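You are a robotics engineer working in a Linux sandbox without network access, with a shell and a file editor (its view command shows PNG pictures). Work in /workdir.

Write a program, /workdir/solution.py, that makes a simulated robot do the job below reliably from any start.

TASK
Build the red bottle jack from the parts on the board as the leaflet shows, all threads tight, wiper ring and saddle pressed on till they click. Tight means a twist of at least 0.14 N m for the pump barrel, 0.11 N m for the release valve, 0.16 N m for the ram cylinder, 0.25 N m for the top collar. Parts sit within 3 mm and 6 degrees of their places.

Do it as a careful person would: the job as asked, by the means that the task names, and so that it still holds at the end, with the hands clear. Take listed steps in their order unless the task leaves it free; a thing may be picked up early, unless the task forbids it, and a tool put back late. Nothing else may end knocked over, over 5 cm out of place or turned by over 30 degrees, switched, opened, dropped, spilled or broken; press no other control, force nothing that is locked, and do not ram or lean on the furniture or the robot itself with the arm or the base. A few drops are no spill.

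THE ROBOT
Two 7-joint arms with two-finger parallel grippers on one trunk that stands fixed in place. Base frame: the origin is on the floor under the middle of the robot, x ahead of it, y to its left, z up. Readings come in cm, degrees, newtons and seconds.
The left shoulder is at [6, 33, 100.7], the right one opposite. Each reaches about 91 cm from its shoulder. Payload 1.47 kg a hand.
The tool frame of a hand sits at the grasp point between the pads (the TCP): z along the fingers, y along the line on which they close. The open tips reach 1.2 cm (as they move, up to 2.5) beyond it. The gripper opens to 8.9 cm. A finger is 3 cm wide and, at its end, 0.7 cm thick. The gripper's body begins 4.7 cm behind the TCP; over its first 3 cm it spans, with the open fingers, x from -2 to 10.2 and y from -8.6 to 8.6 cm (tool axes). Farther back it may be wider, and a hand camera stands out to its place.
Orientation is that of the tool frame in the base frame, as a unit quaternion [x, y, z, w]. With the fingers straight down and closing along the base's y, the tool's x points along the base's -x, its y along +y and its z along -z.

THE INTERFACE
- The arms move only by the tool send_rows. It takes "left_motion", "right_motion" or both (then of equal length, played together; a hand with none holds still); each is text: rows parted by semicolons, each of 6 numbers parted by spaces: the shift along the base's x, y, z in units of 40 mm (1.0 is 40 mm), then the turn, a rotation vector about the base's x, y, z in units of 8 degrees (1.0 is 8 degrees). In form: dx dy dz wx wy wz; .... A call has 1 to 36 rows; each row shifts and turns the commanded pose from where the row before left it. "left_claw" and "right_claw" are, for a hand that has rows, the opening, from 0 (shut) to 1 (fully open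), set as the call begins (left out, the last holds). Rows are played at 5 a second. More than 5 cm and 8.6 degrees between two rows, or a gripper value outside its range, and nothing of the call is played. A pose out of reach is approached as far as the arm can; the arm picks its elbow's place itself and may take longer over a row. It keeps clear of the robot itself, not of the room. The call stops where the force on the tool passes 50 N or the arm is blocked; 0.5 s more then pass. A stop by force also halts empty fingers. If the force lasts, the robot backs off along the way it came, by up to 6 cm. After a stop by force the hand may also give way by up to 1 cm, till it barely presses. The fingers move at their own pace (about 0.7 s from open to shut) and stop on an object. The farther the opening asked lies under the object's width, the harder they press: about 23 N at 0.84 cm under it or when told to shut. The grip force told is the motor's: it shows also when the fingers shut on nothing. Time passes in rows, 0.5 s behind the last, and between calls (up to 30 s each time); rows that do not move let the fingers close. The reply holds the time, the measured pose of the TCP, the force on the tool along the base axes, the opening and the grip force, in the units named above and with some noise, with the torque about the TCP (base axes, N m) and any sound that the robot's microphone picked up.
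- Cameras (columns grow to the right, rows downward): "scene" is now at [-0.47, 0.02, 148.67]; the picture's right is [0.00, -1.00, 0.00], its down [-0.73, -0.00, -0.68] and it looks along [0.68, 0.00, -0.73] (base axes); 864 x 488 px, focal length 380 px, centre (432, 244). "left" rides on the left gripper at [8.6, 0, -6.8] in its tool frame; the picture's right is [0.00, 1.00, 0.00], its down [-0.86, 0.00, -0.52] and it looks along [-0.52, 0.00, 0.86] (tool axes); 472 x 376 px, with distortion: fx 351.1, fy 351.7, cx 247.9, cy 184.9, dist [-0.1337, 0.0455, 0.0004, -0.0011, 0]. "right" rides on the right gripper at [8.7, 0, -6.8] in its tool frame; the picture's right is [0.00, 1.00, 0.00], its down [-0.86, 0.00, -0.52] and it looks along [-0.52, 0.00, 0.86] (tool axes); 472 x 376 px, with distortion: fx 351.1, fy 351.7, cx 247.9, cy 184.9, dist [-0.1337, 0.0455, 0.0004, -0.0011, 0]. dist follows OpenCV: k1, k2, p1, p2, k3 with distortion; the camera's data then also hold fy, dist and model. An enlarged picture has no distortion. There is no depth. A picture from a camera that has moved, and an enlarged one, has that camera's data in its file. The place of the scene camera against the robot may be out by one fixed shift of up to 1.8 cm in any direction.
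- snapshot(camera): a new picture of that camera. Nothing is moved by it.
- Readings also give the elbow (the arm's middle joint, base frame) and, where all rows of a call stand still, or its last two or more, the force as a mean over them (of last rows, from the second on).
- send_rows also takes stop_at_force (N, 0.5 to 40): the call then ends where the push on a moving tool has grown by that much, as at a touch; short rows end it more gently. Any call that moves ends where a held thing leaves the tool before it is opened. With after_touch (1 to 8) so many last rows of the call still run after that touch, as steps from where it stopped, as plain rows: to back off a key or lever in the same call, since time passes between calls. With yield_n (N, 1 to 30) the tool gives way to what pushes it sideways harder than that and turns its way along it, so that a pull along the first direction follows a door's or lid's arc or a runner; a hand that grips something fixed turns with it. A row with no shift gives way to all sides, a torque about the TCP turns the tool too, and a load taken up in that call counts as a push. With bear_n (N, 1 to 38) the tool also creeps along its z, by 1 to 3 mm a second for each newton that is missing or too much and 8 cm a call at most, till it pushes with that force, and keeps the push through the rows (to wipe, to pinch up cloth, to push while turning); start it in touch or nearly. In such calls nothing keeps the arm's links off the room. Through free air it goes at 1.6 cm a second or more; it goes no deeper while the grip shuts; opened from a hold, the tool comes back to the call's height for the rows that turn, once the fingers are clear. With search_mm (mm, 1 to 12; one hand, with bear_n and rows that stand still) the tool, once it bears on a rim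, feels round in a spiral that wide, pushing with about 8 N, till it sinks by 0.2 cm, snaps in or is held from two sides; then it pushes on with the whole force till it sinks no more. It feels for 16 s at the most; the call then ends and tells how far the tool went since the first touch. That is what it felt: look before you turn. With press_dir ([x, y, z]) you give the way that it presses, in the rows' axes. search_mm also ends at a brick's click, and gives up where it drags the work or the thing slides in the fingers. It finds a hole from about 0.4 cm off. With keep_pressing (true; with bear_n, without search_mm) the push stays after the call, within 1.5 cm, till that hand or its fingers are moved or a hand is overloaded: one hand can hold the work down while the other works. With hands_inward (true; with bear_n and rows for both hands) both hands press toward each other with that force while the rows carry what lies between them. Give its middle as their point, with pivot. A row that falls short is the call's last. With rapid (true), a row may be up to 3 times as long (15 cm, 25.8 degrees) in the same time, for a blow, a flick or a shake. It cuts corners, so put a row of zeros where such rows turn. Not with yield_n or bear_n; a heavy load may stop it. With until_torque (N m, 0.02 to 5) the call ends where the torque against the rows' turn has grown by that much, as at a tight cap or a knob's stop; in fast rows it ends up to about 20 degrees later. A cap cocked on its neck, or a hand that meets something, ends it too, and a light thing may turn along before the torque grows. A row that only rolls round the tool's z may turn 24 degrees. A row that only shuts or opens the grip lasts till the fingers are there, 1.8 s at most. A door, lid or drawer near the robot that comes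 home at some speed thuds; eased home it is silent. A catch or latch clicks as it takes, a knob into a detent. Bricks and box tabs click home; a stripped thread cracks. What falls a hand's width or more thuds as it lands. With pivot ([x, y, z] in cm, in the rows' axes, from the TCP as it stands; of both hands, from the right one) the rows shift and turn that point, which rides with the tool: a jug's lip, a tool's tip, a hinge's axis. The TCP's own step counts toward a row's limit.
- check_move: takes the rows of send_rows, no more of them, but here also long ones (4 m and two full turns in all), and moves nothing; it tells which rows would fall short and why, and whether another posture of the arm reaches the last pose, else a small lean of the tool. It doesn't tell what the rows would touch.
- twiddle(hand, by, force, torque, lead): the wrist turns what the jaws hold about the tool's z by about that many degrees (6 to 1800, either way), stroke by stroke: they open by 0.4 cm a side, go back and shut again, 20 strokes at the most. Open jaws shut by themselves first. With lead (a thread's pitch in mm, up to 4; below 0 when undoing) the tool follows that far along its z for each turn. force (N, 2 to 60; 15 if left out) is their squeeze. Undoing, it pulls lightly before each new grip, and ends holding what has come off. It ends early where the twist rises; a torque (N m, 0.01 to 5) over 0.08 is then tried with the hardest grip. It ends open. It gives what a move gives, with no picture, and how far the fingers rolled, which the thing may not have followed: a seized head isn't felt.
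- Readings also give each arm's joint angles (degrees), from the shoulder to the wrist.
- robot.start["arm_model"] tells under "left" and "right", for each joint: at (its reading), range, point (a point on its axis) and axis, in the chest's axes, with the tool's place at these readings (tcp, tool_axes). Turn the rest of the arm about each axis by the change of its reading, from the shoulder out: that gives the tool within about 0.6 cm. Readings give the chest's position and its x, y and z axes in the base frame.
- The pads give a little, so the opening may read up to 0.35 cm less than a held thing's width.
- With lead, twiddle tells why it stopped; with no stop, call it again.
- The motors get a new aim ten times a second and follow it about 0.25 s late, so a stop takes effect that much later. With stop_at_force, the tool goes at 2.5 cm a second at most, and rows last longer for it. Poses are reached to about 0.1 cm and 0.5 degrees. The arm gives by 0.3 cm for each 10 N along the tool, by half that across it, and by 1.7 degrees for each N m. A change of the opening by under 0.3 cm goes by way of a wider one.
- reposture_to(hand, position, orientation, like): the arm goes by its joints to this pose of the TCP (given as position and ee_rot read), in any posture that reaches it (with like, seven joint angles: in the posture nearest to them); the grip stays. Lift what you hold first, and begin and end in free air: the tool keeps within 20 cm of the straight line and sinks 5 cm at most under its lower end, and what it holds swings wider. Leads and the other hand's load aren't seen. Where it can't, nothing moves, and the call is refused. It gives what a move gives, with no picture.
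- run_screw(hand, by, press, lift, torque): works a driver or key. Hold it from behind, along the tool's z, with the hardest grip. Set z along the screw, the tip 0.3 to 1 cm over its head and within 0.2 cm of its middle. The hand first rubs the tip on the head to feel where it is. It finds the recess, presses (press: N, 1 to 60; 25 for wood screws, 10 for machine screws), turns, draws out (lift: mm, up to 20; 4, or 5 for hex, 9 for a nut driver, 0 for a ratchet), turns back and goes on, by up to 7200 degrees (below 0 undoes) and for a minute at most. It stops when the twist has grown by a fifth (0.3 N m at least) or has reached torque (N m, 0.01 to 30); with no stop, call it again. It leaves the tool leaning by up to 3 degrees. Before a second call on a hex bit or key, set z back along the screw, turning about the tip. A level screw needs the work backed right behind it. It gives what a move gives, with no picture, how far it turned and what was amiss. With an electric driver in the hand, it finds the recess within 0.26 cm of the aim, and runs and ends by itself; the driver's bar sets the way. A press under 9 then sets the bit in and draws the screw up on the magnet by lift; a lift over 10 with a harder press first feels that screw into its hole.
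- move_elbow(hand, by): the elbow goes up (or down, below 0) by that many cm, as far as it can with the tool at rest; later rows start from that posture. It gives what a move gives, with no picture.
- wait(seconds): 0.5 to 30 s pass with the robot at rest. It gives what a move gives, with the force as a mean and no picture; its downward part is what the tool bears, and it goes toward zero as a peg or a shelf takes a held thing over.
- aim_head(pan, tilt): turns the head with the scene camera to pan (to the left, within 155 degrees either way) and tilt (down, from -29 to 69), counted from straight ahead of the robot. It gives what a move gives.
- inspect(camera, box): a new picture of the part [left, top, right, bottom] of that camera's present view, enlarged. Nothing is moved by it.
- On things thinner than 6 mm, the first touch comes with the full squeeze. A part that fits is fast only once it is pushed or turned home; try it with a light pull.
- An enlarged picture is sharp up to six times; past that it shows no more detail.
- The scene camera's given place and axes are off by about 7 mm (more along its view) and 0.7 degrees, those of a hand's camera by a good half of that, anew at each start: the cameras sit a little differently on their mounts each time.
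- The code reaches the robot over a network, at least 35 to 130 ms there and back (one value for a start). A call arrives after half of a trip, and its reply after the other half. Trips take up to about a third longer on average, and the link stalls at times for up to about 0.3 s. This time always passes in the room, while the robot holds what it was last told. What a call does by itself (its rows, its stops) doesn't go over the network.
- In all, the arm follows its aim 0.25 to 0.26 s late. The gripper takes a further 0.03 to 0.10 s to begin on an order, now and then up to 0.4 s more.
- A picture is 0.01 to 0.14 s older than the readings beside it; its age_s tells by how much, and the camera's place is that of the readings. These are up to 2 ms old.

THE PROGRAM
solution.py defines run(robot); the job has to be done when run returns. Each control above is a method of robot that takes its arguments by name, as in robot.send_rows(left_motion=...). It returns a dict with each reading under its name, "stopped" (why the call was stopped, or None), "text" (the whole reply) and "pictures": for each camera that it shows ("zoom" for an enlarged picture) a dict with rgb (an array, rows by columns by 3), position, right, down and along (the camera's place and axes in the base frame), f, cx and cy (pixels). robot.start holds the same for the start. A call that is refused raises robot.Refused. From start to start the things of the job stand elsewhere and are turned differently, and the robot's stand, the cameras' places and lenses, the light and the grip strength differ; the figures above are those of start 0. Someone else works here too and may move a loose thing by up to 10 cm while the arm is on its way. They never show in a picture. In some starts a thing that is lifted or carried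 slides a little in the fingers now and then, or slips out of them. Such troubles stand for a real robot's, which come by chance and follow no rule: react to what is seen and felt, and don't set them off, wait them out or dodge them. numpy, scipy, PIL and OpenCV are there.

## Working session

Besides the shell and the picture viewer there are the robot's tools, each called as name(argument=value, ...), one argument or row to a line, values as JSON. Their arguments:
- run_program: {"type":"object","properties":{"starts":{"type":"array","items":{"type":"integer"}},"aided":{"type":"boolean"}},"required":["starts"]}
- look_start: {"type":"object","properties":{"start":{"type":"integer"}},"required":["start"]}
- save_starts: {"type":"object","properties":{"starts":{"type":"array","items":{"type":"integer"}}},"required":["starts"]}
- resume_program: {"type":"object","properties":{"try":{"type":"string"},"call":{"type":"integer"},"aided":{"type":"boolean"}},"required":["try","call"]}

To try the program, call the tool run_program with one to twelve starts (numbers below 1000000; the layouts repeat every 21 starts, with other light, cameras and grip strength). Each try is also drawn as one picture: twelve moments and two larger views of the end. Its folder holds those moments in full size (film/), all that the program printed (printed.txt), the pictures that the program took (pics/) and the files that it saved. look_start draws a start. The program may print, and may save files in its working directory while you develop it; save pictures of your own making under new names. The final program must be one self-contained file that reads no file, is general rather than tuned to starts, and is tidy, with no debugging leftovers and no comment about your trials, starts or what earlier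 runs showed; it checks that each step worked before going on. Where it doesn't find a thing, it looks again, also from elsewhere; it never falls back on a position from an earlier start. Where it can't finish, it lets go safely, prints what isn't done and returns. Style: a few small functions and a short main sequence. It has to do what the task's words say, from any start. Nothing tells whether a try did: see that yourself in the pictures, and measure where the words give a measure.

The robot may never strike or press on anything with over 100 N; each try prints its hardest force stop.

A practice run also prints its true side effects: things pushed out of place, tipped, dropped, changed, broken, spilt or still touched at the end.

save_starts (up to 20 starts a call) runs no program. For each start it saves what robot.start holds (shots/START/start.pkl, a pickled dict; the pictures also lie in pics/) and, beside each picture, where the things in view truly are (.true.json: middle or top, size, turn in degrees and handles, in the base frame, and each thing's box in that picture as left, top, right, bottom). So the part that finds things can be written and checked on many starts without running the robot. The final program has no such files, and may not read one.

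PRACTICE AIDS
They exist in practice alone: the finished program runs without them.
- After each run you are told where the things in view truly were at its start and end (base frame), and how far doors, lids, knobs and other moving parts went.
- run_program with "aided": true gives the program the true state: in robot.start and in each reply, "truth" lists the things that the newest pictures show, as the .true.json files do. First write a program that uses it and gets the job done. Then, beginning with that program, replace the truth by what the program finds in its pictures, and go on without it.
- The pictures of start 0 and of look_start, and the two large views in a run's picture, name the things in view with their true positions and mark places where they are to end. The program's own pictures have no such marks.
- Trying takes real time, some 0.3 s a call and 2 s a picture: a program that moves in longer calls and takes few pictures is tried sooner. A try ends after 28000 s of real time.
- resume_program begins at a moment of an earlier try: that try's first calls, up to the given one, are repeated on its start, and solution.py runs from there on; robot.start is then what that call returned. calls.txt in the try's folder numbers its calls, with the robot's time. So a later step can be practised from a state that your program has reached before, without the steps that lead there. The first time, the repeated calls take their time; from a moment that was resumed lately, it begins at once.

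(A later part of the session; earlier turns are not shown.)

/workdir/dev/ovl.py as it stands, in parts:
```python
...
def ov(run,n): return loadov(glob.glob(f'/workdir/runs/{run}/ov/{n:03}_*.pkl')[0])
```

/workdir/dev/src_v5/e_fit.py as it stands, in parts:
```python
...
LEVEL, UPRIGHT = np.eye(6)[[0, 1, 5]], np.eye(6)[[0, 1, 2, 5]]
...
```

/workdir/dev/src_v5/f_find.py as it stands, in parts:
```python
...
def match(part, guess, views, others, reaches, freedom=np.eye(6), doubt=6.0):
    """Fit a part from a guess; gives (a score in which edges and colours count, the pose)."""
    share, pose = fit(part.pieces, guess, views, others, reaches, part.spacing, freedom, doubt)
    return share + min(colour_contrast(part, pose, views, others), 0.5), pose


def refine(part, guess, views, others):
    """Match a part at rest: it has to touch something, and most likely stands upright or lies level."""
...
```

run_program(
  starts=[213,214,219,222,229,230,217],
)

```text
start 213: the program ran to its end; ended at 1742 s after 1142 calls; force stops 0; side effects: none; picture: runs/031_start213/film.png
truly, at the start (base frame, cm): check valve middle [63.3, 3.0, 88.3], turned -142.0 degrees; pump plunger middle [55.1, -42.4, 88.7], turned 134.0 degrees; tank seal middle [59.0, 9.5, 88.9], turned -90.0 degrees; oil tank middle [68.0, 10.5, 92.2], turned -90.0 degrees; ram middle [68.0, -23.8, 94.5], turned -90.0 degrees; pump barrel middle [60.2, -18.7, 89.7], turned 122.0 degrees; release valve middle [58.5, 1.2, 89.4], turned -90.0 degrees; ram cylinder middle [75.0, 23.2, 87.4], turned -20.0 degrees; top collar middle [76.6, -22.6, 87.2], turned -68.0 degrees; wiper ring middle [57.7, -6.5, 89.0], turned -90.0 degrees; saddle middle [62.9, 16.9, 88.5], turned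 -26.0 degrees
truly, at the end (base frame, cm): check valve middle [67.0, -16.2, 89.1], turned -96.0 degrees; pump plunger middle [67.0, -16.2, 93.9], turned 120.0 degrees; tank seal middle [67.1, -11.0, 89.7], turned 114.0 degrees; oil tank middle [67.1, -11.0, 94.8], turned -153.0 degrees; ram middle [67.1, -11.0, 96.5], turned -86.0 degrees; pump barrel middle [67.0, -16.2, 92.5], turned 168.0 degrees; release valve middle [67.1, -5.8, 90.3], turned -92.0 degrees; ram cylinder middle [67.1, -11.0, 95.0], turned -117.0 degrees; top collar middle [67.1, -11.0, 100.8], turned 12.0 degrees; wiper ring middle [67.1, -11.0, 102.6], turned 23.0 degrees; saddle middle [67.1, -11.0, 103.6], turned -55.0 degrees; vice screw bar middle [43.3, -53.5, 90.6], turned to 0.0 degrees (shut 0.0, open 200.0); vice jaw middle [50.7, -53.5, 93.0], slid to 0.0 (shut 0.0, open 8.0); jack leaflet middle [62.7, 44.1, 99.3], turned -90.0 degrees
truly, parts that move: vice screw bar turns from 0 (shut) to 200 (open) degrees: 0 at the start, 0 to 0 on the way, 0 at the end; vice jaw slides from 0 (shut) to 80 (open) mm: 0 at the start, 0 to 0 on the way, 0 at the end; rag drawer slides from 0 (shut) to 320 (open) mm: 0 at the start, 0 to 0 on the way, 0 at the end; tool drawer slides from 0 (shut) to 320 (open) mm: 0 at the start, 0 to 0 on the way, 0 at the end
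The check valve is fitted.
The pump barrel is fitted.
The pump plunger is fitted.
The release valve is fitted.
The ram cylinder is fitted.
The tank seal is fitted.
The oil tank is fitted.
The ram is fitted.
The top collar is fitted.
The wiper ring is fitted.
The saddle is fitted.

start 214: the program ran to its end; ended at 1588 s after 1100 calls; force stops 0; side effects: none; picture: runs/031_start214/film.png
truly, at the start (base frame, cm): check valve middle [52.2, -23.9, 86.9], turned 24.0 degrees; pump plunger middle [77.2, -23.8, 88.7], turned -107.0 degrees; tank seal middle [59.0, 9.5, 88.9], turned -90.0 degrees; oil tank middle [70.4, 13.0, 92.2], turned 159.0 degrees; ram middle [68.0, -23.8, 94.5], turned -90.0 degrees; pump barrel middle [58.8, -18.3, 89.7], turned 179.0 degrees; release valve middle [58.5, 1.2, 89.4], turned -90.0 degrees; ram cylinder middle [52.0, 2.6, 91.6], turned -106.0 degrees; top collar middle [63.9, -38.2, 88.6], turned -47.0 degrees; wiper ring middle [57.7, -6.5, 89.0], turned -90.0 degrees; saddle middle [72.8, 1.9, 88.5], turned -48.0 degrees; vice screw bar middle [43.3, -53.5, 90.6], turned to 0.0 degrees (shut 0.0, open 200.0); vice jaw middle [50.7, -53.5, 93.0], slid to 0.0 (shut 0.0, open 8.0); jack board middle [63.5, -11.0, 87.7], turned -90.0 degrees
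truly, at the end (base frame, cm): pump plunger middle [67.0, -16.2, 93.9], turned -44.0 degrees; tank seal middle [67.0, -11.0, 89.7], turned 117.0 degrees; oil tank middle [67.0, -11.0, 94.8], turned 80.0 degrees; ram middle [67.0, -11.1, 96.5], turned -43.0 degrees; pump barrel middle [67.0, -16.2, 92.5], turned -145.0 degrees; release valve middle [67.1, -5.8, 90.3], turned -95.0 degrees; ram cylinder middle [67.0, -11.0, 95.0], turned -58.0 degrees; top collar middle [67.0, -11.0, 100.8], turned -40.0 degrees; wiper ring middle [67.0, -11.0, 102.6], turned -172.0 degrees; saddle middle [67.0, -11.1, 103.6], turned -46.0 degrees; vice screw bar middle [43.3, -53.5, 90.6], turned to 0.0 degrees (shut 0.0, open 200.0); vice jaw middle [50.7, -53.5, 93.0], slid to 0.0 (shut 0.0, open 8.0); jack leaflet middle [64.7, 41.3, 99.3], turned -89.0 degrees
truly, parts that move: vice screw bar turns from 0 (shut) to 200 (open) degrees: 0 at the start, 0 to 0 on the way, 0 at the end; vice jaw slides from 0 (shut) to 80 (open) mm: 0 at the start, 0 to 0 on the way, 0 at the end; rag drawer slides from 0 (shut) to 320 (open) mm: 0 at the start, 0 to 0 on the way, 0 at the end; tool drawer slides from 0 (shut) to 320 (open) mm: 0 at the start, 0 to 0 on the way, 0 at the end
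The check valve is fitted.
The pump barrel is fitted.
The pump plunger is fitted.
The release valve is fitted.
The ram cylinder is fitted.
The tank seal is fitted.
The oil tank is fitted.
The ram is fitted.
The top collar is fitted.
The wiper ring is fitted.
The saddle is fitted.
A catch has sprung open.
The wiper ring is fitted.
The saddle is fitted.

start 219: the program ran to its end; ended at 2200 s after 1553 calls; force stops 0; side effects: none; picture: runs/031_start219/film.png
truly, at the start (base frame, cm): check valve middle [51.7, 10.3, 86.7], turned 93.0 degrees; pump plunger middle [52.4, 1.4, 88.7], turned 142.0 degrees; tank seal middle [59.0, 24.5, 88.9], turned -90.0 degrees; oil tank middle [71.4, 25.9, 92.2], turned 122.0 degrees; ram middle [68.0, -8.8, 94.5], turned -90.0 degrees; pump barrel middle [76.8, -2.6, 88.3], turned -15.0 degrees; release valve middle [58.5, 16.2, 89.4], turned -90.0 degrees; ram cylinder middle [63.8, 30.5, 93.0], turned -107.0 degrees; top collar middle [71.1, -18.5, 88.6], turned -90.0 degrees; wiper ring middle [57.7, 8.5, 89.0], turned -90.0 degrees; saddle middle [63.8, -14.9, 88.5], turned -139.0 degrees; vice screw bar middle [43.3, -38.5, 90.6], turned to 0.0 degrees (shut 0.0, open 200.0); jack leaflet middle [64.4, 59.4, 99.3], turned -88.0 degrees; vice jaw middle [50.7, -38.5, 93.0], slid to 0.0 (shut 0.0, open 8.0); jack board middle [63.5, 4.0, 87.7], turned -90.0 degrees; jack base middle [67.0, 4.0, 89.1], turned -90.0 degrees
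truly, at the end (base frame, cm): check valve middle [66.9, -1.2, 89.1], turned -59.0 degrees; pump plunger middle [66.9, -1.2, 93.9], turned 96.0 degrees; tank seal middle [67.1, 4.0, 89.7], turned 81.0 degrees; oil tank middle [67.0, 4.0, 94.8], turned -4.0 degrees; ram middle [67.0, 4.1, 96.5], turned -83.0 degrees; pump barrel middle [66.9, -1.2, 92.5], turned -6.0 degrees; release valve middle [67.1, 9.2, 90.3], turned -94.0 degrees; ram cylinder middle [67.0, 4.0, 95.0], turned -69.0 degrees; top collar middle [67.0, 4.0, 101.4], turned -154.0 degrees; wiper ring middle [57.7, 8.5, 89.0], turned -90.0 degrees; saddle middle [63.8, -14.9, 88.5], turned -139.0 degrees; vice jaw middle [50.7, -38.5, 93.0], slid to 0.0 (shut 0.0, open 8.0); vice screw bar middle [43.3, -38.5, 90.6], turned to 0.0 degrees (shut 0.0, open 200.0); jack leaflet middle [64.4, 59.4, 99.3], turned -88.0 degrees
truly, parts that move: vice screw bar turns from 0 (shut) to 200 (open) degrees: 0 at the start, 0 to 0 on the way, 0 at the end; vice jaw slides from 0 (shut) to 80 (open) mm: 0 at the start, 0 to 0 on the way, 0 at the end; rag drawer slides from 0 (shut) to 320 (open) mm: 0 at the start, 0 to 0 on the way, 0 at the end; tool drawer slides from 0 (shut) to 320 (open) mm: 0 at the start, 0 to 0 on the way, 0 at the end
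The check valve is fitted.
Trying again, as the pump barrel is not in the fingers as it should be.
The pump barrel slipped out of the fingers.
The pump barrel is fitted.
The pump plunger is fitted.
Trying again, as the release valve does not come up.
The release valve slipped out of the fingers.
The release valve is fitted.
The ram cylinder is fitted.
The tank seal is fitted.
The oil tank is fitted.
The ram is fitted.
Trying again, as the top collar does not come up.
Trying again, as the top collar does not come up.
Trying again, as the top collar does not come up.
Trying again, as the top collar does not come up.
Trying again, as the top collar does not come up.
Trying again, as the top collar does not come up.
Trying again, as the top collar does not come up.
Trying again, as the top collar does not come up.
Trying again, as the top collar does not come up.
Trying again, as the top collar does not come up.
Trying again, as the top collar does not come up.
Trying again, as the top collar does not come up.
Trying again, as the top collar is no longer where it was.
Trying again, as the top collar does not come up.
Trying again, as the top collar does not come up.
Stopped, as the top collar could not be fitted. Not fitted: top collar, wiper ring, saddle

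start 222: the program ran to its end; ended at 1907 s after 1275 calls; force stops 0; side effects: none; picture: runs/031_start222/film.png
truly, at the start (base frame, cm): check valve middle [57.2, 4.2, 88.3], turned 27.0 degrees; pump plunger middle [53.5, -26.7, 86.8], turned 169.0 degrees; tank seal middle [59.0, 24.5, 88.9], turned -90.0 degrees; oil tank middle [70.8, 25.6, 92.2], turned -109.0 degrees; ram middle [68.0, -8.8, 94.5], turned -90.0 degrees; pump barrel middle [66.4, -28.5, 87.1], turned 176.0 degrees; release valve middle [58.5, 16.2, 89.4], turned -90.0 degrees; ram cylinder middle [62.7, 31.0, 93.0], turned 38.0 degrees; top collar middle [63.9, -16.5, 88.6], turned -173.0 degrees; wiper ring middle [57.7, 8.5, 89.0], turned -90.0 degrees; saddle middle [75.7, -15.2, 87.1], turned 88.0 degrees; vice screw bar middle [43.3, -38.5, 90.6], turned to 0.0 degrees (shut 0.0, open 200.0); vice jaw middle [50.7, -38.5, 93.0], slid to 0.0 (shut 0.0, open 8.0); jack board middle [63.5, 4.0, 87.7], turned -90.0 degrees; jack base middle [67.0, 4.0, 89.1], turned -90.0 degrees
truly, at the end (base frame, cm): check valve middle [67.0, -1.2, 89.1], turned 172.0 degrees; pump plunger middle [67.0, -1.2, 93.9], turned -73.0 degrees; tank seal middle [67.0, 4.0, 89.7], turned 89.0 degrees; oil tank middle [67.0, 4.0, 94.8], turned 119.0 degrees; ram middle [67.1, 4.0, 96.5], turned -129.0 degrees; pump barrel middle [66.9, -1.2, 92.5], turned -25.0 degrees; release valve middle [67.1, 9.2, 90.3], turned 85.0 degrees; ram cylinder middle [67.0, 4.0, 95.0], turned 48.0 degrees; top collar middle [67.0, 4.0, 100.8], turned -143.0 degrees; wiper ring middle [67.0, 4.0, 102.6], turned 176.0 degrees; saddle middle [67.1, 4.0, 103.6], turned -175.0 degrees; vice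 jaw middle [50.7, -38.5, 93.0], slid to 0.0 (shut 0.0, open 8.0); vice screw bar middle [43.3, -38.5, 90.6], turned to 0.0 degrees (shut 0.0, open 200.0); jack leaflet middle [63.5, 57.9, 99.3], turned -86.0 degrees
truly, parts that move: vice screw bar turns from 0 (shut) to 200 (open) degrees: 0 at the start, 0 to 0 on the way, 0 at the end; vice jaw slides from 0 (shut) to 80 (open) mm: 0 at the start, 0 to 0 on the way, 0 at the end; rag drawer slides from 0 (shut) to 320 (open) mm: 0 at the start, 0 to 0 on the way, 0 at the end; tool drawer slides from 0 (shut) to 320 (open) mm: 0 at the start, 0 to 0 on the way, 0 at the end
The check valve is fitted.
The pump barrel is fitted.
Trying again, as the fingers met something beside the pump plunger.
The pump plunger is fitted.
The release valve is fitted.
The ram cylinder is fitted.
The tank seal is fitted.
The oil tank is fitted.
The ram is fitted.
The top collar is fitted.
The wiper ring is fitted.
The saddle is fitted.

start 229: the program ran to its end; ended at 1673 s after 1123 calls; force stops 0; side effects: none; picture: runs/031_start229/film.png
truly, at the start (base frame, cm): check valve middle [70.5, -22.8, 88.3], turned 1.0 degrees; pump plunger middle [61.8, -18.6, 90.1], turned -15.0 degrees; tank seal middle [59.0, 24.5, 88.9], turned -90.0 degrees; oil tank middle [81.0, 26.1, 88.7], turned -100.0 degrees; ram middle [68.0, -8.8, 94.5], turned -90.0 degrees; pump barrel middle [59.4, -23.0, 89.7], turned 10.0 degrees; release valve middle [58.5, 16.2, 89.4], turned -90.0 degrees; ram cylinder middle [51.8, 28.0, 91.6], turned 79.0 degrees; top collar middle [59.2, -8.6, 88.6], turned -96.0 degrees; wiper ring middle [57.7, 8.5, 89.0], turned -90.0 degrees; saddle middle [56.2, 1.7, 88.5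], turned -113.0 degrees; vice screw bar middle [43.3, -38.5, 90.6], turned to 0.0 degrees (shut 0.0, open 200.0); vice jaw middle [50.7, -38.5, 93.0], slid to 0.0 (shut 0.0, open 8.0); jack board middle [63.5, 4.0, 87.7], turned -90.0 degrees
truly, at the end (base frame, cm): pump plunger middle [66.9, -1.2, 93.9], turned -63.0 degrees; tank seal middle [67.0, 4.0, 89.7], turned 83.0 degrees; oil tank middle [67.0, 4.0, 94.8], turned -168.0 degrees; ram middle [67.0, 3.9, 96.5], turned -151.0 degrees; pump barrel middle [66.9, -1.2, 92.5], turned 61.0 degrees; release valve middle [67.0, 9.2, 90.3], turned 90.0 degrees; ram cylinder middle [67.0, 4.0, 95.0], turned -118.0 degrees; top collar middle [67.0, 4.0, 100.8], turned 0.0 degrees; wiper ring middle [67.0, 4.0, 102.6], turned -66.0 degrees; saddle middle [67.0, 3.9, 103.6], turned -101.0 degrees; vice jaw middle [50.7, -38.5, 93.0], slid to 0.0 (shut 0.0, open 8.0); vice screw bar middle [43.3, -38.5, 90.6], turned to 0.0 degrees (shut 0.0, open 200.0); jack leaflet middle [64.0, 58.1, 99.3], turned -89.0 degrees
truly, parts that move: vice screw bar turns from 0 (shut) to 200 (open) degrees: 0 at the start, 0 to 0 on the way, 0 at the end; vice jaw slides from 0 (shut) to 80 (open) mm: 0 at the start, 0 to 0 on the way, 0 at the end; rag drawer slides from 0 (shut) to 320 (open) mm: 0 at the start, 0 to 0 on the way, 0 at the end; tool drawer slides from 0 (shut) to 320 (open) mm: 0 at the start, 0 to 0 on the way, 0 at the end
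The check valve is fitted.
The pump barrel is fitted.
The pump plunger is fitted.
The release valve is fitted.
The ram cylinder is fitted.
The tank seal is fitted.
The oil tank is fitted.
The ram is fitted.
The top collar is fitted.
The wiper ring is fitted.
The saddle is fitted.

start 230: the program ran to its end; ended at 1637 s after 1099 calls; force stops 0; side effects: none; picture: runs/031_start230/film.png
truly, at the start (base frame, cm): check valve middle [65.1, -17.8, 88.3], turned -171.0 degrees; pump plunger middle [51.2, -12.1, 88.7], turned 145.0 degrees; tank seal middle [59.0, 29.5, 88.9], turned -90.0 degrees; oil tank middle [72.2, 27.9, 92.2], turned -67.0 degrees; ram middle [68.0, -3.8, 94.5], turned -90.0 degrees; pump barrel middle [54.3, -0.6, 89.7], turned -25.0 degrees; release valve middle [58.5, 21.2, 89.4], turned -90.0 degrees; ram cylinder middle [72.2, 19.2, 93.0], turned -112.0 degrees; top collar middle [70.8, -10.4, 88.6], turned 85.0 degrees; wiper ring middle [57.7, 13.5, 89.0], turned -90.0 degrees; saddle middle [51.9, 28.7, 87.1], turned 131.0 degrees; vice screw bar middle [43.3, -33.5, 90.6], turned to 0.0 degrees (shut 0.0, open 200.0); vice jaw middle [50.8, -33.5, 93.0], slid to 0.0 (shut 0.0, open 8.0); jack board middle [63.5, 9.0, 87.7], turned -90.0 degrees; jack base middle [67.0, 9.0, 89.1], turned -90.0 degrees
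truly, at the end (base frame, cm): pump plunger middle [67.0, 3.8, 93.9], turned 96.0 degrees; tank seal middle [67.0, 9.0, 89.7], turned 93.0 degrees; oil tank middle [66.9, 9.0, 94.8], turned -69.0 degrees; ram middle [67.0, 9.0, 96.5], turned -92.0 degrees; pump barrel middle [66.9, 3.8, 92.5], turned 47.0 degrees; release valve middle [67.0, 14.2, 90.3], turned 93.0 degrees; ram cylinder middle [67.0, 9.0, 95.0], turned 32.0 degrees; top collar middle [67.0, 9.0, 100.8], turned 143.0 degrees; wiper ring middle [67.0, 9.0, 102.6], turned 149.0 degrees; saddle middle [67.0, 9.0, 103.6], turned 76.0 degrees; vice jaw middle [50.8, -33.5, 93.0], slid to 0.0 (shut 0.0, open 8.0); vice screw bar middle [43.3, -33.5, 90.6], turned to 0.0 degrees (shut 0.0, open 200.0); jack leaflet middle [62.1, 61.3, 99.3], turned -89.0 degrees
truly, parts that move: vice screw bar turns from 0 (shut) to 200 (open) degrees: 0 at the start, 0 to 0 on the way, 0 at the end; vice jaw slides from 0 (shut) to 80 (open) mm: 0 at the start, 0 to 0 on the way, 0 at the end; rag drawer slides from 0 (shut) to 320 (open) mm: 0 at the start, 0 to 0 on the way, 0 at the end; tool drawer slides from 0 (shut) to 320 (open) mm: 0 at the start, 0 to 0 on the way, 0 at the end
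The check valve is fitted.
The pump barrel is fitted.
The pump plunger is fitted.
The release valve is fitted.
The ram cylinder is fitted.
The tank seal is fitted.
The oil tank is fitted.
The ram is fitted.
The top collar is fitted.
The wiper ring is fitted.
The saddle is fitted.

start 217: the program ran to its end; ended at 1596 s after 1051 calls; force stops 0; side effects: none; picture: runs/031_start217/film.png
truly, at the start (base frame, cm): check valve middle [69.8, -16.8, 86.9], turned -143.0 degrees; pump plunger middle [71.2, -10.3, 86.7], turned 109.0 degrees; tank seal middle [54.0, 29.5, 88.9], turned -90.0 degrees; oil tank middle [62.4, 35.5, 92.2], turned -178.0 degrees; ram middle [63.0, -3.8, 94.5], turned -90.0 degrees; pump barrel middle [47.1, -11.5, 88.3], turned -171.0 degrees; release valve middle [53.5, 21.2, 89.4], turned -90.0 degrees; ram cylinder middle [72.5, 27.9, 91.6], turned 38.0 degrees; top collar middle [57.3, -21.9, 87.2], turned -69.0 degrees; wiper ring middle [52.7, 13.5, 89.0], turned -90.0 degrees; saddle middle [64.9, -21.2, 87.1], turned 165.0 degrees; vice jaw middle [45.8, -33.5, 93.0], slid to 0.0 (shut 0.0, open 8.0); vice screw bar middle [38.3, -33.5, 90.6], turned to 0.0 degrees (shut 0.0, open 200.0); jack board middle [58.5, 9.0, 87.7], turned -90.0 degrees; jack base middle [62.0, 9.0, 89.1], turned -90.0 degrees
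truly, at the end (base frame, cm): pump plunger middle [62.0, 3.8, 93.9], turned 112.0 degrees; tank seal middle [62.0, 8.9, 89.7], turned 75.0 degrees; oil tank middle [62.1, 8.9, 94.8], turned -38.0 degrees; ram middle [62.1, 9.0, 96.5], turned -75.0 degrees; pump barrel middle [62.0, 3.8, 92.5], turned 175.0 degrees; release valve middle [62.1, 14.2, 90.3], turned -95.0 degrees; ram cylinder middle [62.0, 9.0, 95.0], turned -163.0 degrees; top collar middle [62.0, 9.0, 100.8], turned 26.0 degrees; wiper ring middle [62.0, 9.0, 102.6], turned -40.0 degrees; saddle middle [62.1, 9.0, 103.6], turned -75.0 degrees; vice jaw middle [45.8, -33.5, 93.0], slid to 0.0 (shut 0.0, open 8.0); vice screw bar middle [38.3, -33.5, 90.6], turned to 0.0 degrees (shut 0.0, open 200.0); jack leaflet middle [60.5, 66.3, 99.3], turned -90.0 degrees
truly, parts that move: vice jaw slides from 0 (shut) to 80 (open) mm: 0 at the start, 0 to 0 on the way, 0 at the end; vice screw bar turns from 0 (shut) to 200 (open) degrees: 0 at the start, 0 to 0 on the way, 0 at the end; tool drawer slides from 0 (shut) to 320 (open) mm: 0 at the start, 0 to 0 on the way, 0 at the end; rag drawer slides from 0 (shut) to 320 (open) mm: 0 at the start, 0 to 0 on the way, 0 at the end
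The check valve is fitted.
The pump barrel is fitted.
The pump plunger is fitted.
The release valve is fitted.
The ram cylinder is fitted.
The tank seal is fitted.
The oil tank is fitted.
The ram is fitted.
The top collar is fitted.
The wiper ring is fitted.
The saddle is fitted.
```

```bash
cd /workdir/runs; grep -A42 "STATE 8 " 031_start219/trace.txt | cut -c1-190
```

```text
STATE 8 call 915 t 1336.8 cpu 111s rss 444MB
 #49 still slr 1.24 tilt 0.0
top collar left pitch -40.0 w 5.6 5.65 True t 1336.8 call 918
 #50 take slr 1.18 [ 0.05 -0.03 0. ] tilt 0.0
 shut 5.51 [ 0. -0.1 0.3] 27.9
 #51 held slr 0.66 [0. 0. 0.] 0.0 tilt 0.45
 entered False [-0.07 0.02 15.75] [-0.9 1.5 -2.7]
 entered False [ 0.1 0.06 14.68] [ 0.4 -1. -2.5]
 lowered [ 0.06 -0.01 12.81] [-0.3 -0.3 -0.7] 
 stroke 135 135.08 False [ 0.03 -0.01 12.77] 5.51 [1.2 1.1 3.5] 
 pull True -0.02 [ 4.8 -2.09 -6.3 ] 8
 board check 0.68 [-0.03 -0.02] -0.02
 #52 still slr 1.09 tilt 180.0
 #53 examine slr 1.09 tilt 180.0
top collar right pitch -135.0 w 5.6 3.76 False t 1424.6 call 978
 #54 take slr 1.16 [0. 0.04 0. ] tilt 180.0
 shut 5.6 [-1.3 -2.6 -0.1] 27.7
TROUBLE the top collar does not come up call 995
 #55 held slr 0.76 [0. 0. 0.] 0.0 tilt 179.78
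 board check 0.67 [-0.03 -0.03] -0.03
 #56 still slr 1.06 tilt 180.0
top collar left pitch -135.0 w 5.6 3.92 False t 1483.1 call 1018
 #57 take slr 0.95 [-0.08 -0.03 0. ] tilt 179.87
 shut 5.52 [-2.2 2.5 0.4] 27.9
TROUBLE the top collar does not come up call 1035
 #58 held slr 0.56 [ 0. 0.01 -0.21] 1.7 tilt 178.06
 board check 0.67 [-0.04 -0.03] -0.03
 #59 still slr 1.07 tilt 180.0
top collar right pitch 135.0 w 5.6 4.37 False t 1528.4 call 1056
 #60 take slr 1.05 [-0.04 -0.08 0. ] tilt 178.36
 shut 5.52 [ 0.5 -0.5 2.7] 27.5
TROUBLE the top collar does not come up call 1074
 #61 held slr 0.59 [0. 0. 0.] 0.0 tilt 178.73
 board check 0.68 [-0.04 -0.02] -0.03
 #62 still slr 1.09 tilt 180.0
top collar left pitch 105.0 w 5.6 4.4 False t 1583.1 call 1096
 #63 take slr 1.12 [-0. -0.02 0. ] tilt 178.49
 shut 5.55 [-0.4 -0.1 0.3] 28.0
TROUBLE the top collar does not come up call 1113
 #64 held slr 0.56 [0. 0. 0.] -0.0 tilt 178.51
 board check 0.68 [-0.05 -0.03] -0.04
 #65 still slr 1.1 tilt 180.0
top collar left pitch 90.0 w 5.6 4.77 False t 1633.0 call 1135
```

```bash
cd /workdir/dev; python mont.py 1 1.2 ../runs/031_start219/ov/051_held.jpg ../runs/031_start219/ov/052_still.jpg ../runs/031_start219/ov/054_take.jpg; cat src/f_find.py; cat src/e_fit.py; cat ovl.py
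```

```text
# ---------------------------------------------------------------- finding things

COLOURS = ('red', 'blue', 'yellow', 'steel', 'black')
FIELD = np.array([[-21.0, -42.0, BENCH], [27.0, 42.0, 15.0]])
CELL = 0.3
GROUND = np.dstack(np.meshgrid(*[np.arange(low, high - 0.01, CELL) for low, high in FIELD.T[:2]], [0], indexing='ij'))


def ramp(values, low, high):
    return np.clip((values - low) / (high - low), 0, 1)


def colour_layers(view):
    """How well each pixel fits each of the parts' colours, judged against the board's own colour."""
    red, green, blue = np.moveaxis(np.log(cv2.GaussianBlur(view.rgb.astype('f4'), (0, 0), 1) + 12) - view.board_colour, -1, 0)
    reddish, yellowish, light = red - green, green - blue, (red + green) / 2
    is_blue = ramp(red - blue, -0.65, -0.85)
    grey = ramp(red - blue, 0, -0.5) * (1 - is_blue)
    layers = [ramp(reddish, 0.22, 0.45), is_blue, ramp(red - blue, 0.06, 0.2) * (yellowish > 0), grey, grey * ramp(light, 0, -0.9)]
    return (255 * np.dstack(layers)).astype('u1')


def sweep(views, pictures, heights, cell):
    """For each height, the sum of the views' pictures as they fall on that level of the field."""
    rows, columns, _ = np.rint(np.ptp(FIELD, axis=0) / cell).astype(int)
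    pictures = [picture * view.unblocked[..., None] for view, picture in zip(views, pictures)]
    for z in heights:
        level = np.array([[0, cell, FIELD[0, 0]], [cell, 0, FIELD[0, 1]], [0, 0, z], [0, 0, 1]])
        yield sum(cv2.warpPerspective(picture, view.matrix @ inverse(view.pose)[:3] @ level, (columns, rows),
                                      flags=cv2.INTER_LINEAR | cv2.WARP_INVERSE_MAP).astype('f4', copy=False)
                  for view, picture in zip(views, pictures))


def colour_volume(views):
    """For each colour and each point of the field, the share of the views that show that colour there."""
    pictures = (np.dstack([view.colours, view.unblocked]) for view in views)
    levels = sweep(views, pictures, np.arange(*FIELD[:, 2], CELL), CELL)
    return np.stack([np.moveaxis(level[..., :-1] / (level[..., -1:] + 0.3), -1, 0).astype('u1') for level in levels], axis=1)


def fine_detail(view):
    """A picture's pattern at the scale of a few mm, evened out in strength, and its power."""
    scale = view.focal[0] / length(view.eye)
    smooth = cv2.GaussianBlur(np.log(view.rgb.astype('f4') + 12), (0, 0), 0.08 * scale)
    detail = smooth - cv2.GaussianBlur(smooth, (0, 0), 0.3 * scale)
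    detail /= np.sqrt(cv2.GaussianBlur(length(detail) ** 2, (0, 0), 0.3 * scale) + 0.02 ** 2)[..., None]
    return np.dstack([detail, length(detail) ** 2])


def relief(views):
    """The height of each cell of the field: the level at which the views' fine detail agrees best."""
    heights, agreement = np.arange(BENCH, 6, 0.2), []
    for level in sweep(views, map(fine_detail, views), heights, CELL / 2):
        joint, own = (cv2.GaussianBlur(power, (0, 0), 2)[::2, ::2] for power in (length(level[..., :3]) ** 2, level[..., 3]))
        agreement.append((joint - own) / (own + 1))
    return ndimage.median_filter(np.where(np.max(agreement, 0) > 1.2, heights[np.argmax(agreement, 0)], BENCH), 5)


def resting_places(fixtures):
    """The heights on which a part may rest, each with the cells of the field where it can."""
    x, y, _ = np.moveaxis(GROUND, -1, 0)
    free = (x > BENCH_EDGE) & (x < 22) & (np.abs(y) < 40) & (distance(fixtures + BASE, GROUND + 0.1 * UP) > 0.3)
    beyond = np.abs(BOARD.local(GROUND))[..., :2] - BOARD.half[:2]
    beyond = beyond.max(-1)
    return [(BENCH, free & (beyond > 0)), (0, free & (beyond < 1.5)),
            (1.2, free & (distance(HOLDERS, GROUND + UP) < 1.8)), (2, distance(BASE, GROUND + UP) < 0)]


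def likely_poses(part, volume, places, tilt, headings):
    """The poses of one tilt at which the part's shape matches a lump of its colours, as (score, pose)."""
    size = np.max([piece.size for piece in part.pieces], axis=0) * [1, 1, 0] + 0.7
    points = np.random.default_rng(0).uniform(-size, size + part.height * UP, (4000, 3))
    gaps = np.array([piece.distance(points, hollow=piece.bore > part.height) for piece in part.pieces])
    inside, around = np.flatnonzero(gaps.min(0) < -0.08)[:40], np.flatnonzero(np.abs(gaps.min(0) - 0.45) < 0.2)[:80]
    colours = np.array([COLOURS.index(piece.colour) for piece in part.pieces])[gaps.argmin(0)]
    rows, columns, margin = *volume.shape[2:], int(8.5 / CELL)
    padded = {colour: np.pad(volume[colour], ((0, 20), (margin, margin), (margin, margin)), 'edge') for colour in set(colours)}

    def mean(pose, chosen):
        both = carry(pose, np.vstack([points[chosen], points[chosen] * [-1, -1, 1]]))
        cells = np.rint((both - BENCH * UP) / CELL).astype(int) + [margin, margin, 0]
        above = [padded[colour][z, x:x + rows, y:y + columns] for colour, (x, y, z) in zip(np.tile(colours[chosen], 2), cells) if z > 0]
        return sum(above, np.zeros((rows, columns), 'u2')) / (255 * len(above))

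    found = []
    for turned in turn(z=np.arange(headings) * 360 / headings + 90) @ turn(y=tilt) @ shift(0, 0, -part.height / 2):
        for floor, area in places:
            pose = raised(turned, floor - carry(turned, points[gaps.min(0) < 0])[:, 2].min())
            match = (mean(pose, inside) - 0.95 * mean(pose, around)) * area
            peaks = (match == cv2.dilate(match, np.ones((7, 7)))) & (match > 0.25 * match.max())
            order = np.argsort(-match[peaks])[:12]
            found += zip(match[peaks][order], shift(*GROUND[peaks][order].T) @ pose)
    return found


def standing_poses(part, views, places):
    """Where the views show two upright edges as far apart as the part is wide, as (score, pose).

    This finds a polished shaft, which mirrors the colours round it."""
    feet = np.vstack([GROUND[area] + floor * UP for floor, area in places])
    axes = (feet[:, None] + np.linspace(*part.ends, 8)[1:-1]).astype('f4')
    total, count = 0, 12
    for view in views:
        middle = view.pixels(axes)
        across = view.pixels(axes + unit(np.cross(UP, feet - view.eye))[:, None]) - middle
        offsets = np.add.outer((-part.width / 2, part.width / 2), (-0.25, 0.25)).ravel()
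        left, _, right = length(np.diff([sample(view.tones, middle + offset * across) for offset in offsets], axis=0))
        shown = sample(np.pad(view.unblocked, 1), middle + 1)
        total, count = total + (ramp(np.minimum(left, right), 8, 30) * shown).sum(1), count + shown.sum(1)
    chosen = np.argsort(-total / count)[:200]
    return zip((total / count)[chosen], shift(*feet[chosen].T))


def colour_contrast(part, pose, views, others):
    """How much better the part's colours fit just inside its outline than just outside."""
    steps = [np.zeros(1)]
    for view in views:
        points, outward = visible_edges(part.pieces, pose, view, others, 0.4)
        eye = carry(inverse(pose), [view.eye])[0]
        if len(points):
            colour = np.array([COLOURS.index(piece.colour) for piece in part.pieces])[
                np.argmin([piece.distance(points - 0.15 * outward) for piece in part.pieces], axis=0)]
            inner, outer = (sample(view.colours, view.pixels(carry(pose, points + step * outward))) / 255 for step in (-0.18, 0.3))
            against_air = ~hidden(part.pieces, points + 0.3 * outward + 9 * unit(points - eye), eye)
            steps.append((inner - outer)[np.arange(len(points)), colour][against_air])
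    return np.concatenate(steps).mean()


def square(part, pose):
    """The nearest pose in which the part stands upright or lies level."""
    lean, middle = lean_to(pose[:3, 2]), part.middle(pose)
    return shift(*middle) @ turn(*unit(lean) * 90 * np.rint(length(lean) / 90) - lean) @ shift(*-middle) @ pose


def match(part, guess, views, others, reaches, freedom=np.eye(6), doubt=6.0):
    """Fit a part from a guess; gives (a score in which edges and colours count, the pose)."""
    share, pose = fit(part.pieces, guess, views, others, reaches, part.spacing, freedom, doubt)
    return share + min(colour_contrast(part, pose, views, others), 0.5), pose


def refine(part, guess, views, others):
    """Match a part at rest: it has to touch something, and most likely stands upright or lies level."""
    score, pose = match(part, guess, views, others, (0.5, 0.4, 0.3, 0.2, 0.15, 0.1))
    squared_score, squared = match(part, square(part, pose), views, others, (0.2, 0.15, 0.1), UPRIGHT)
    score, pose = best([(score, pose), (squared_score + 0.05, squared)])
    gap = distance(others, carry(pose, part.skin)).min()
    upright = right_way_round(part, pose, None)
    sunk_in = part.is_over_seat(upright) and upright[2, 3] > part.heights.seated - 0.4
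    return score - 0.5 * ramp(gap if sunk_in else abs(gap), 0.15, 0.7), pose


def right_way_round(part, pose, former):
    """Of a reversible part: it points as it formerly did, or stands on its foot, or has toppled away from the board."""
    axis, away = pose[:3, 2], np.diff(BOARD.distance(carry(pose, part.ends)))[0] / part.height
    evidence = (0 if former is None else axis @ former[:3, 2]) + 0.5 * axis[2] + 0.2 * away
    return part.reversed(pose) if part.reversible and evidence < 0 else pose


def dropped(part, pose, others):
    """The pose moved up or down a little, till the part just rests on something."""
    lifts = np.arange(-1.5, 0.5, 0.05)
    gaps = distance(others, carry(raised(pose, lifts), part.skin)).min(1)
    return raised(pose, lifts[np.argmax(gaps > -0.04)]) if gaps.max() > -0.04 else pose


def alike(part, pose, other):
    return length(part.middle(pose) - part.middle(other)) < 1 and angle_between(pose[:3, 2], other[:3, 2]) < 35


def distinct(part, matches):
    """The poses of (score, pose) matches, best first, without those that repeat a better one."""
    kept = []
    for _, pose in sorted(matches, key=lambda match: -match[0]):
        if not any(alike(part, pose, other) for other in kept):
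            kept.append(pose)
            yield pose


def search(part, views, volume, places, others):
    """The best matches of a resting part in the views, as (score, pose)."""
    guesses, rough = [part.holder] * (part.holder is not None) + [part.seat(height) for height in set(part.heights)], []
    if part.height > 10:
        guesses += itertools.islice(distinct(part, standing_poses(part, views, places)), 3)
    for tilt, headings, count in ((0, 1, 8), (180, 1, 3), (25, 8, 3), (55, 12, 4), (88, 16 + 2 * int(part.height), 8)):
        poses = distinct(part, likely_poses(part, volume, places, tilt, headings))
        guesses += itertools.islice((pose for pose in poses if distance(others, part.middle(pose)) > 0.2), count)
    for guess in guesses:
        useful = [view for view in views if view.shows(part.middle(guess)[None], others)[0]][:10]
        share, pose = fit(part.pieces, dropped(part, guess, others), useful, (), (0.6, 0.4, 0.2), 1.5 * part.spacing, LEVEL)
        rough.append((share + min(colour_contrast(part, pose, useful, ()), 0.5), pose))
    return [refine(part, pose, views, others) for pose in itertools.islice(distinct(part, rough), 6)]


# ---------------------------------------------------------------- fitting shapes to pictures

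LEVEL, UPRIGHT = np.eye(6)[[0, 1, 5]], np.eye(6)[[0, 1, 2, 5]]


def visible_edges(pieces, pose, view, others, spacing):
    """Points of a shape's outline that a view can show, and the way outward at each, in the shape's frame."""
    eye = carry(inverse(pose), [view.eye])[0]
    points, outward = map(np.vstack, zip(*[piece.outline(eye, spacing) for piece in pieces]))
    seen = ~hidden(pieces, points, eye)
    seen[seen] = view.shows(carry(pose, points[seen]), others)
    return points[seen], outward[seen]


def nearest_edges(view, points, outward, reach):
    """For each point of an outline, how far outward the picture has an edge, and how clear that is."""
    step = np.maximum(0.6 * length(points - view.eye)[:, None] / view.focal[0], reach / 5)
    middle = view.pixels(points)
    across = view.pixels(points + step * outward) - middle
    along = view.pixels(points + step * unit(np.cross(outward, points - view.eye))) - middle
    line = (middle[:, None] + np.arange(-13, 14)[:, None] * across[:, None]).astype('f4')
    tones = sum(sample(view.tones, line + side * along[:, None].astype('f4')) for side in (-1.5, 1.5))
    slope = length(tones[:, 4:] + tones[:, 3:-1] - tones[:, 1:-3] - tones[:, :-4]) / (tones[..., :1].mean(1) + 40)
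    before, here, after = slope[:, :-2], slope[:, 1:-1], slope[:, 2:]
    clear = (here > before) * (here >= after) * here ** 2 / (here * slope.max(1, keepdims=True) + 0.15 ** 2)
    best = np.arange(len(points)), (clear * np.exp(-np.arange(-10, 11) ** 2 / 50)).argmax(1)
    between = (after[best] - before[best]) / (4 * here[best] - 2 * before[best] - 2 * after[best] + 1e-9)
    return (best[1] - 10 + between.clip(-1, 1)) * step[:, 0], clear[best]


def fit(pieces, pose, views, others, reaches, spacing, freedom=np.eye(6), doubt=6.0):
    """Move a shape from a guess till its outline lies on the pictures' edges; gives (the share that does, the pose).

    Each round looks for edges within one of the reaches. The rows of freedom are the twists it may use.
    The share counts a length `doubt` of outline as missed, so that a glimpse proves little."""
    centre = [np.mean([piece.pose[:3, 3] for piece in pieces], axis=0)]
    for count, reach in enumerate(reaches):
        if count % 3 == 0:
            edges = [(view, *visible_edges(pieces, pose, view, others, spacing)) for view in views]
        placed = [(view, carry(pose, points), outward @ pose[:3, :3].T) for view, points, outward in edges if len(points)]
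        if not placed:
            return 0.0, pose
        points, outward, offset, clear = map(np.concatenate, zip(*[(*edge[1:], *nearest_edges(*edge, reach)) for edge in placed]))
        middle = carry(pose, centre)[0]
        effect, change = np.c_[outward, np.cross(points - middle, outward)] @ freedom.T, np.zeros(len(freedom))
        for scale in (2, 1, 0.5, 0.4):
            weight = clear / (1 + ((offset - effect @ change) / (scale * reach)) ** 2) ** 2
            change = np.linalg.solve(effect.T * weight @ effect + 0.2 * np.eye(len(change)), effect.T * weight @ offset)
        twist = change @ freedom
        pose = shift(*middle + twist[:3]) @ turn(*np.degrees(twist[3:])) @ shift(*-middle) @ pose
    fit.last = carry(inverse(pose), points), outward @ pose[:3, :3], offset - effect @ change, clear  # DEV
    return np.sum(clear * np.exp(-0.5 * ((offset - effect @ change) / (0.8 * reach)) ** 2)) / (len(points) + doubt / spacing), pose


from off import *
def loadov(f):
    d=pickle.load(open(f,'rb'));views=[]
    for v in d['views']:
        w=View.__new__(View);w.__dict__.update(v);w.rgb=cv2.imdecode(v['jpg'],1);w.blockers=[solid_from(b) for b in v['blockers']];views.append(w)
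    d['views']=views;d['others']=[solid_from(b) for b in d['others']];d['part']=PN[d['part']];return d
def ov(run,n): return loadov(glob.glob(f'/workdir/runs/{run}/ov/{n:03}_*.pkl')[0])
```

View /tmp/m.png

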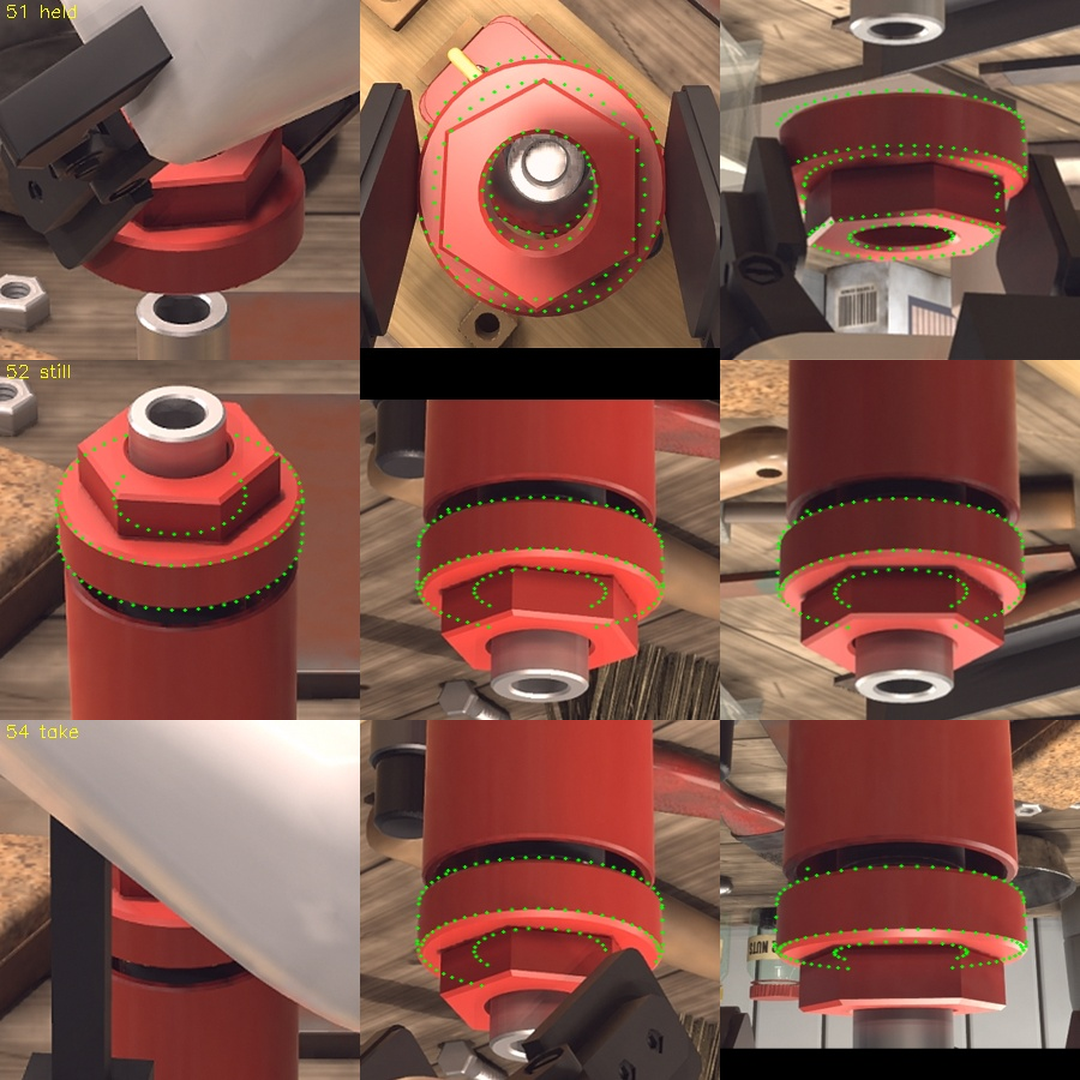

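```bash
cd /workdir/runs; grep -l "stroke.*TRUE.*\] 180 " */trace.txt; grep -h "seated.* 180$" */trace.txt | head; grep -c "pull False" */trace.txt | grep -v ":0"; cd ../dev; cat > t.py <<'EOF'
from ovl import *
d=ov('031_start219',52);p=d['part']
for g in (d['old'],d['pose']):
    s,q=refine(p,g,d['views'],d['others']);print(s,q[:3,3],q[2,2],match(p,q,d['views'],d['others'],(.2,.15,.1),UPRIGHT)[0])
EOF
OMP_NUM_THREADS=1 python t.py
```

```text
019_start24/trace.txt
022_start54/trace.txt:3
027_start43/trace.txt:1
031_start214/trace.txt:1
0.8546080740968489 [-0.02 -0.01 12.76] 0.999999999999674 1.1575080080011726
1.0863900633925956 [-0.02 -0.   13.97] -0.9999999999997348 1.1447032693047197
```

```bash
cd /workdir/runs; grep -B6 -A6 -m1 "stroke.*TRUE.*\] 180 " 019_start24/trace.txt | cut -c1-150; echo; grep -A40 "STATE 9 " 031_start214/trace.txt | cut -c1-170
```

```text
 #53 take slr 1.19 [-0.01 -0.03 0. ] tilt 0.14 ERR [0. 0.01 0.05] 180
 shut 2.89 [-1.1 0.2 0.1] 28.3
 #54 held slr 0.72 0.72 [-0.05 -0. 0.05] -0.06 tilt 0.11 ERR [ 0.04 -0.09 0.03] 180
 entered False [-0.04 -0.04 2.86] [ 0.5 0.4 -3.3]
 lowered [0.01 0.07 2.47] [-0.3 -1.7 -3.6] TRUE [-0.01 0.04 2.44] 180 -94.0
 stroke 210 210.16 False [ 0.03 -0.07 1.99] 2.89 [0.1 1.5 1.8] TRUE [-0.01 -0.06 2.04] 179 56.0
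 stroke 210 420.25 False [-0.03 0.04 1.51] 2.88 [-0.5 0.5 5.8] TRUE [-0.01 0.04 2.04] 180 -154.0
 stroke 210 630.43 False [0.05 0.07 1.18] 2.89 [-0.2 0.3 5.7] TRUE [-0.01 0.04 2.04] 180 -4.0
 stroke 210 840.59 False [-0.03 0.02 1.19] 2.9 [-0.1 0.2 6.9] TRUE [-0.01 0.04 2.04] 180 146.0
 stroke 210 1050.68 False [0.05 0.02 1.17] 2.97 [-0.2 3.3 4.9] TRUE [-0.01 -0.06 2.04] 180 -57.0
 stroke 210 1261.25 False [ 0.01 -0.06 1.16] 3.01 [-1. -0.6 7. ] TRUE [-0.01 0.04 2.04] 180 96.0
 stroke 210 1471.41 False [-0.01 0.05 1.18] 3.02 [0.3 0.1 4.6] TRUE [-0.01 0.04 2.04] 180 -111.0
 stroke 210 1681.66 False [-0.03 0.02 1.18] 3.0 [-0.4 0. 5.9] TRUE [-0.01 0.04 2.04] 180 39.0

STATE 9 call 956 t 1406.0 cpu 110s rss 446MB
 #49 still slr 1.21 tilt 0.0
wiper ring right pitch -10.0 w 3.2 4.3 True t 1406.0 call 959
 #50 take slr 1.17 [0.02 0.04 0. ] tilt 0.0
 shut 3.13 [-0.6 0.4 -0.1] 27.8
 #51 held slr 0.65 [0. 0. 0.] -0.0 tilt 0.04
 entered False [-0.02 -0.02 15.75] [0.8 0.3 0.9]
 lowered [ 0.02 -0.05 14.79] [-1.2 0.4 0.2] 
 SOUND 993 ['heard: snap']
 press 5 [-0.01 -0.03 14.67] [-2.8 0.3 3.4] ['heard: snap']
 #52 seated slr 1.23 [ 0.03 -0.03 0.06] tilt 0.0
STATE 10 call 1002 t 1466.7 cpu 114s rss 446MB
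 #53 still slr 1.04 tilt 0.0
saddle right pitch -20.0 w 3.0 2.89 True t 1466.7 call 1005
 #54 take slr 1.04 [0.06 0.02 0. ] tilt 0.0
 shut 2.91 [1.2 0.1 1. ] 28.0
 #55 held slr 0.67 [0. 0. 0.] 0.0 tilt 0.26
 entered True [ 0.08 -0. 15.75] [ 0.6 -0.6 -0.9]
 lowered [ 0.04 -0. 15.26] [3.7 2.9 1.9] 
 SOUND 1037 ['heard: snap, pop']
 press 5 [ 0.07 0.02 15.06] [5.5 2.3 4.4] ['heard: snap, pop']
 #56 seated slr 1.1 [ 0. -0.05 -0. ] tilt 0.0
 #57 still slr 1.26 tilt 0.0
wiper ring right pitch -10.0 w 3.2 9.0 True t 1523.0 call 1050
 SOUND 1061 ['heard: snap']
 shut 3.12 [-1.6 -2. 0.6] 27.9
 SOUND 1064 ['heard: pop']
 pull False 0.58 [-2.3 -1.6 0.2] 2
 SOUND 1065 ['heard: snap', "stopped in row 6 (right hand): the force on the tool changed by as much as was asked; the commanded pose now lies on the row's line, as far a
 #58 seated slr 1.29 [ 0.03 -0.02 0.06] tilt 0.0
 #59 still slr 1.12 tilt 0.0
saddle right pitch -10.0 w 3.0 2.74 True t 1555.3 call 1077
 shut 2.92 [-0. -0.1 -0.8] 27.7
 pull True 0.25 [-0.1 0.3 -5.4] 3
 #60 seated slr 1.09 [-0.02 -0.07 0.01] tilt 0.0
END 1588.0 11 cpu 120s rss 446MB
```

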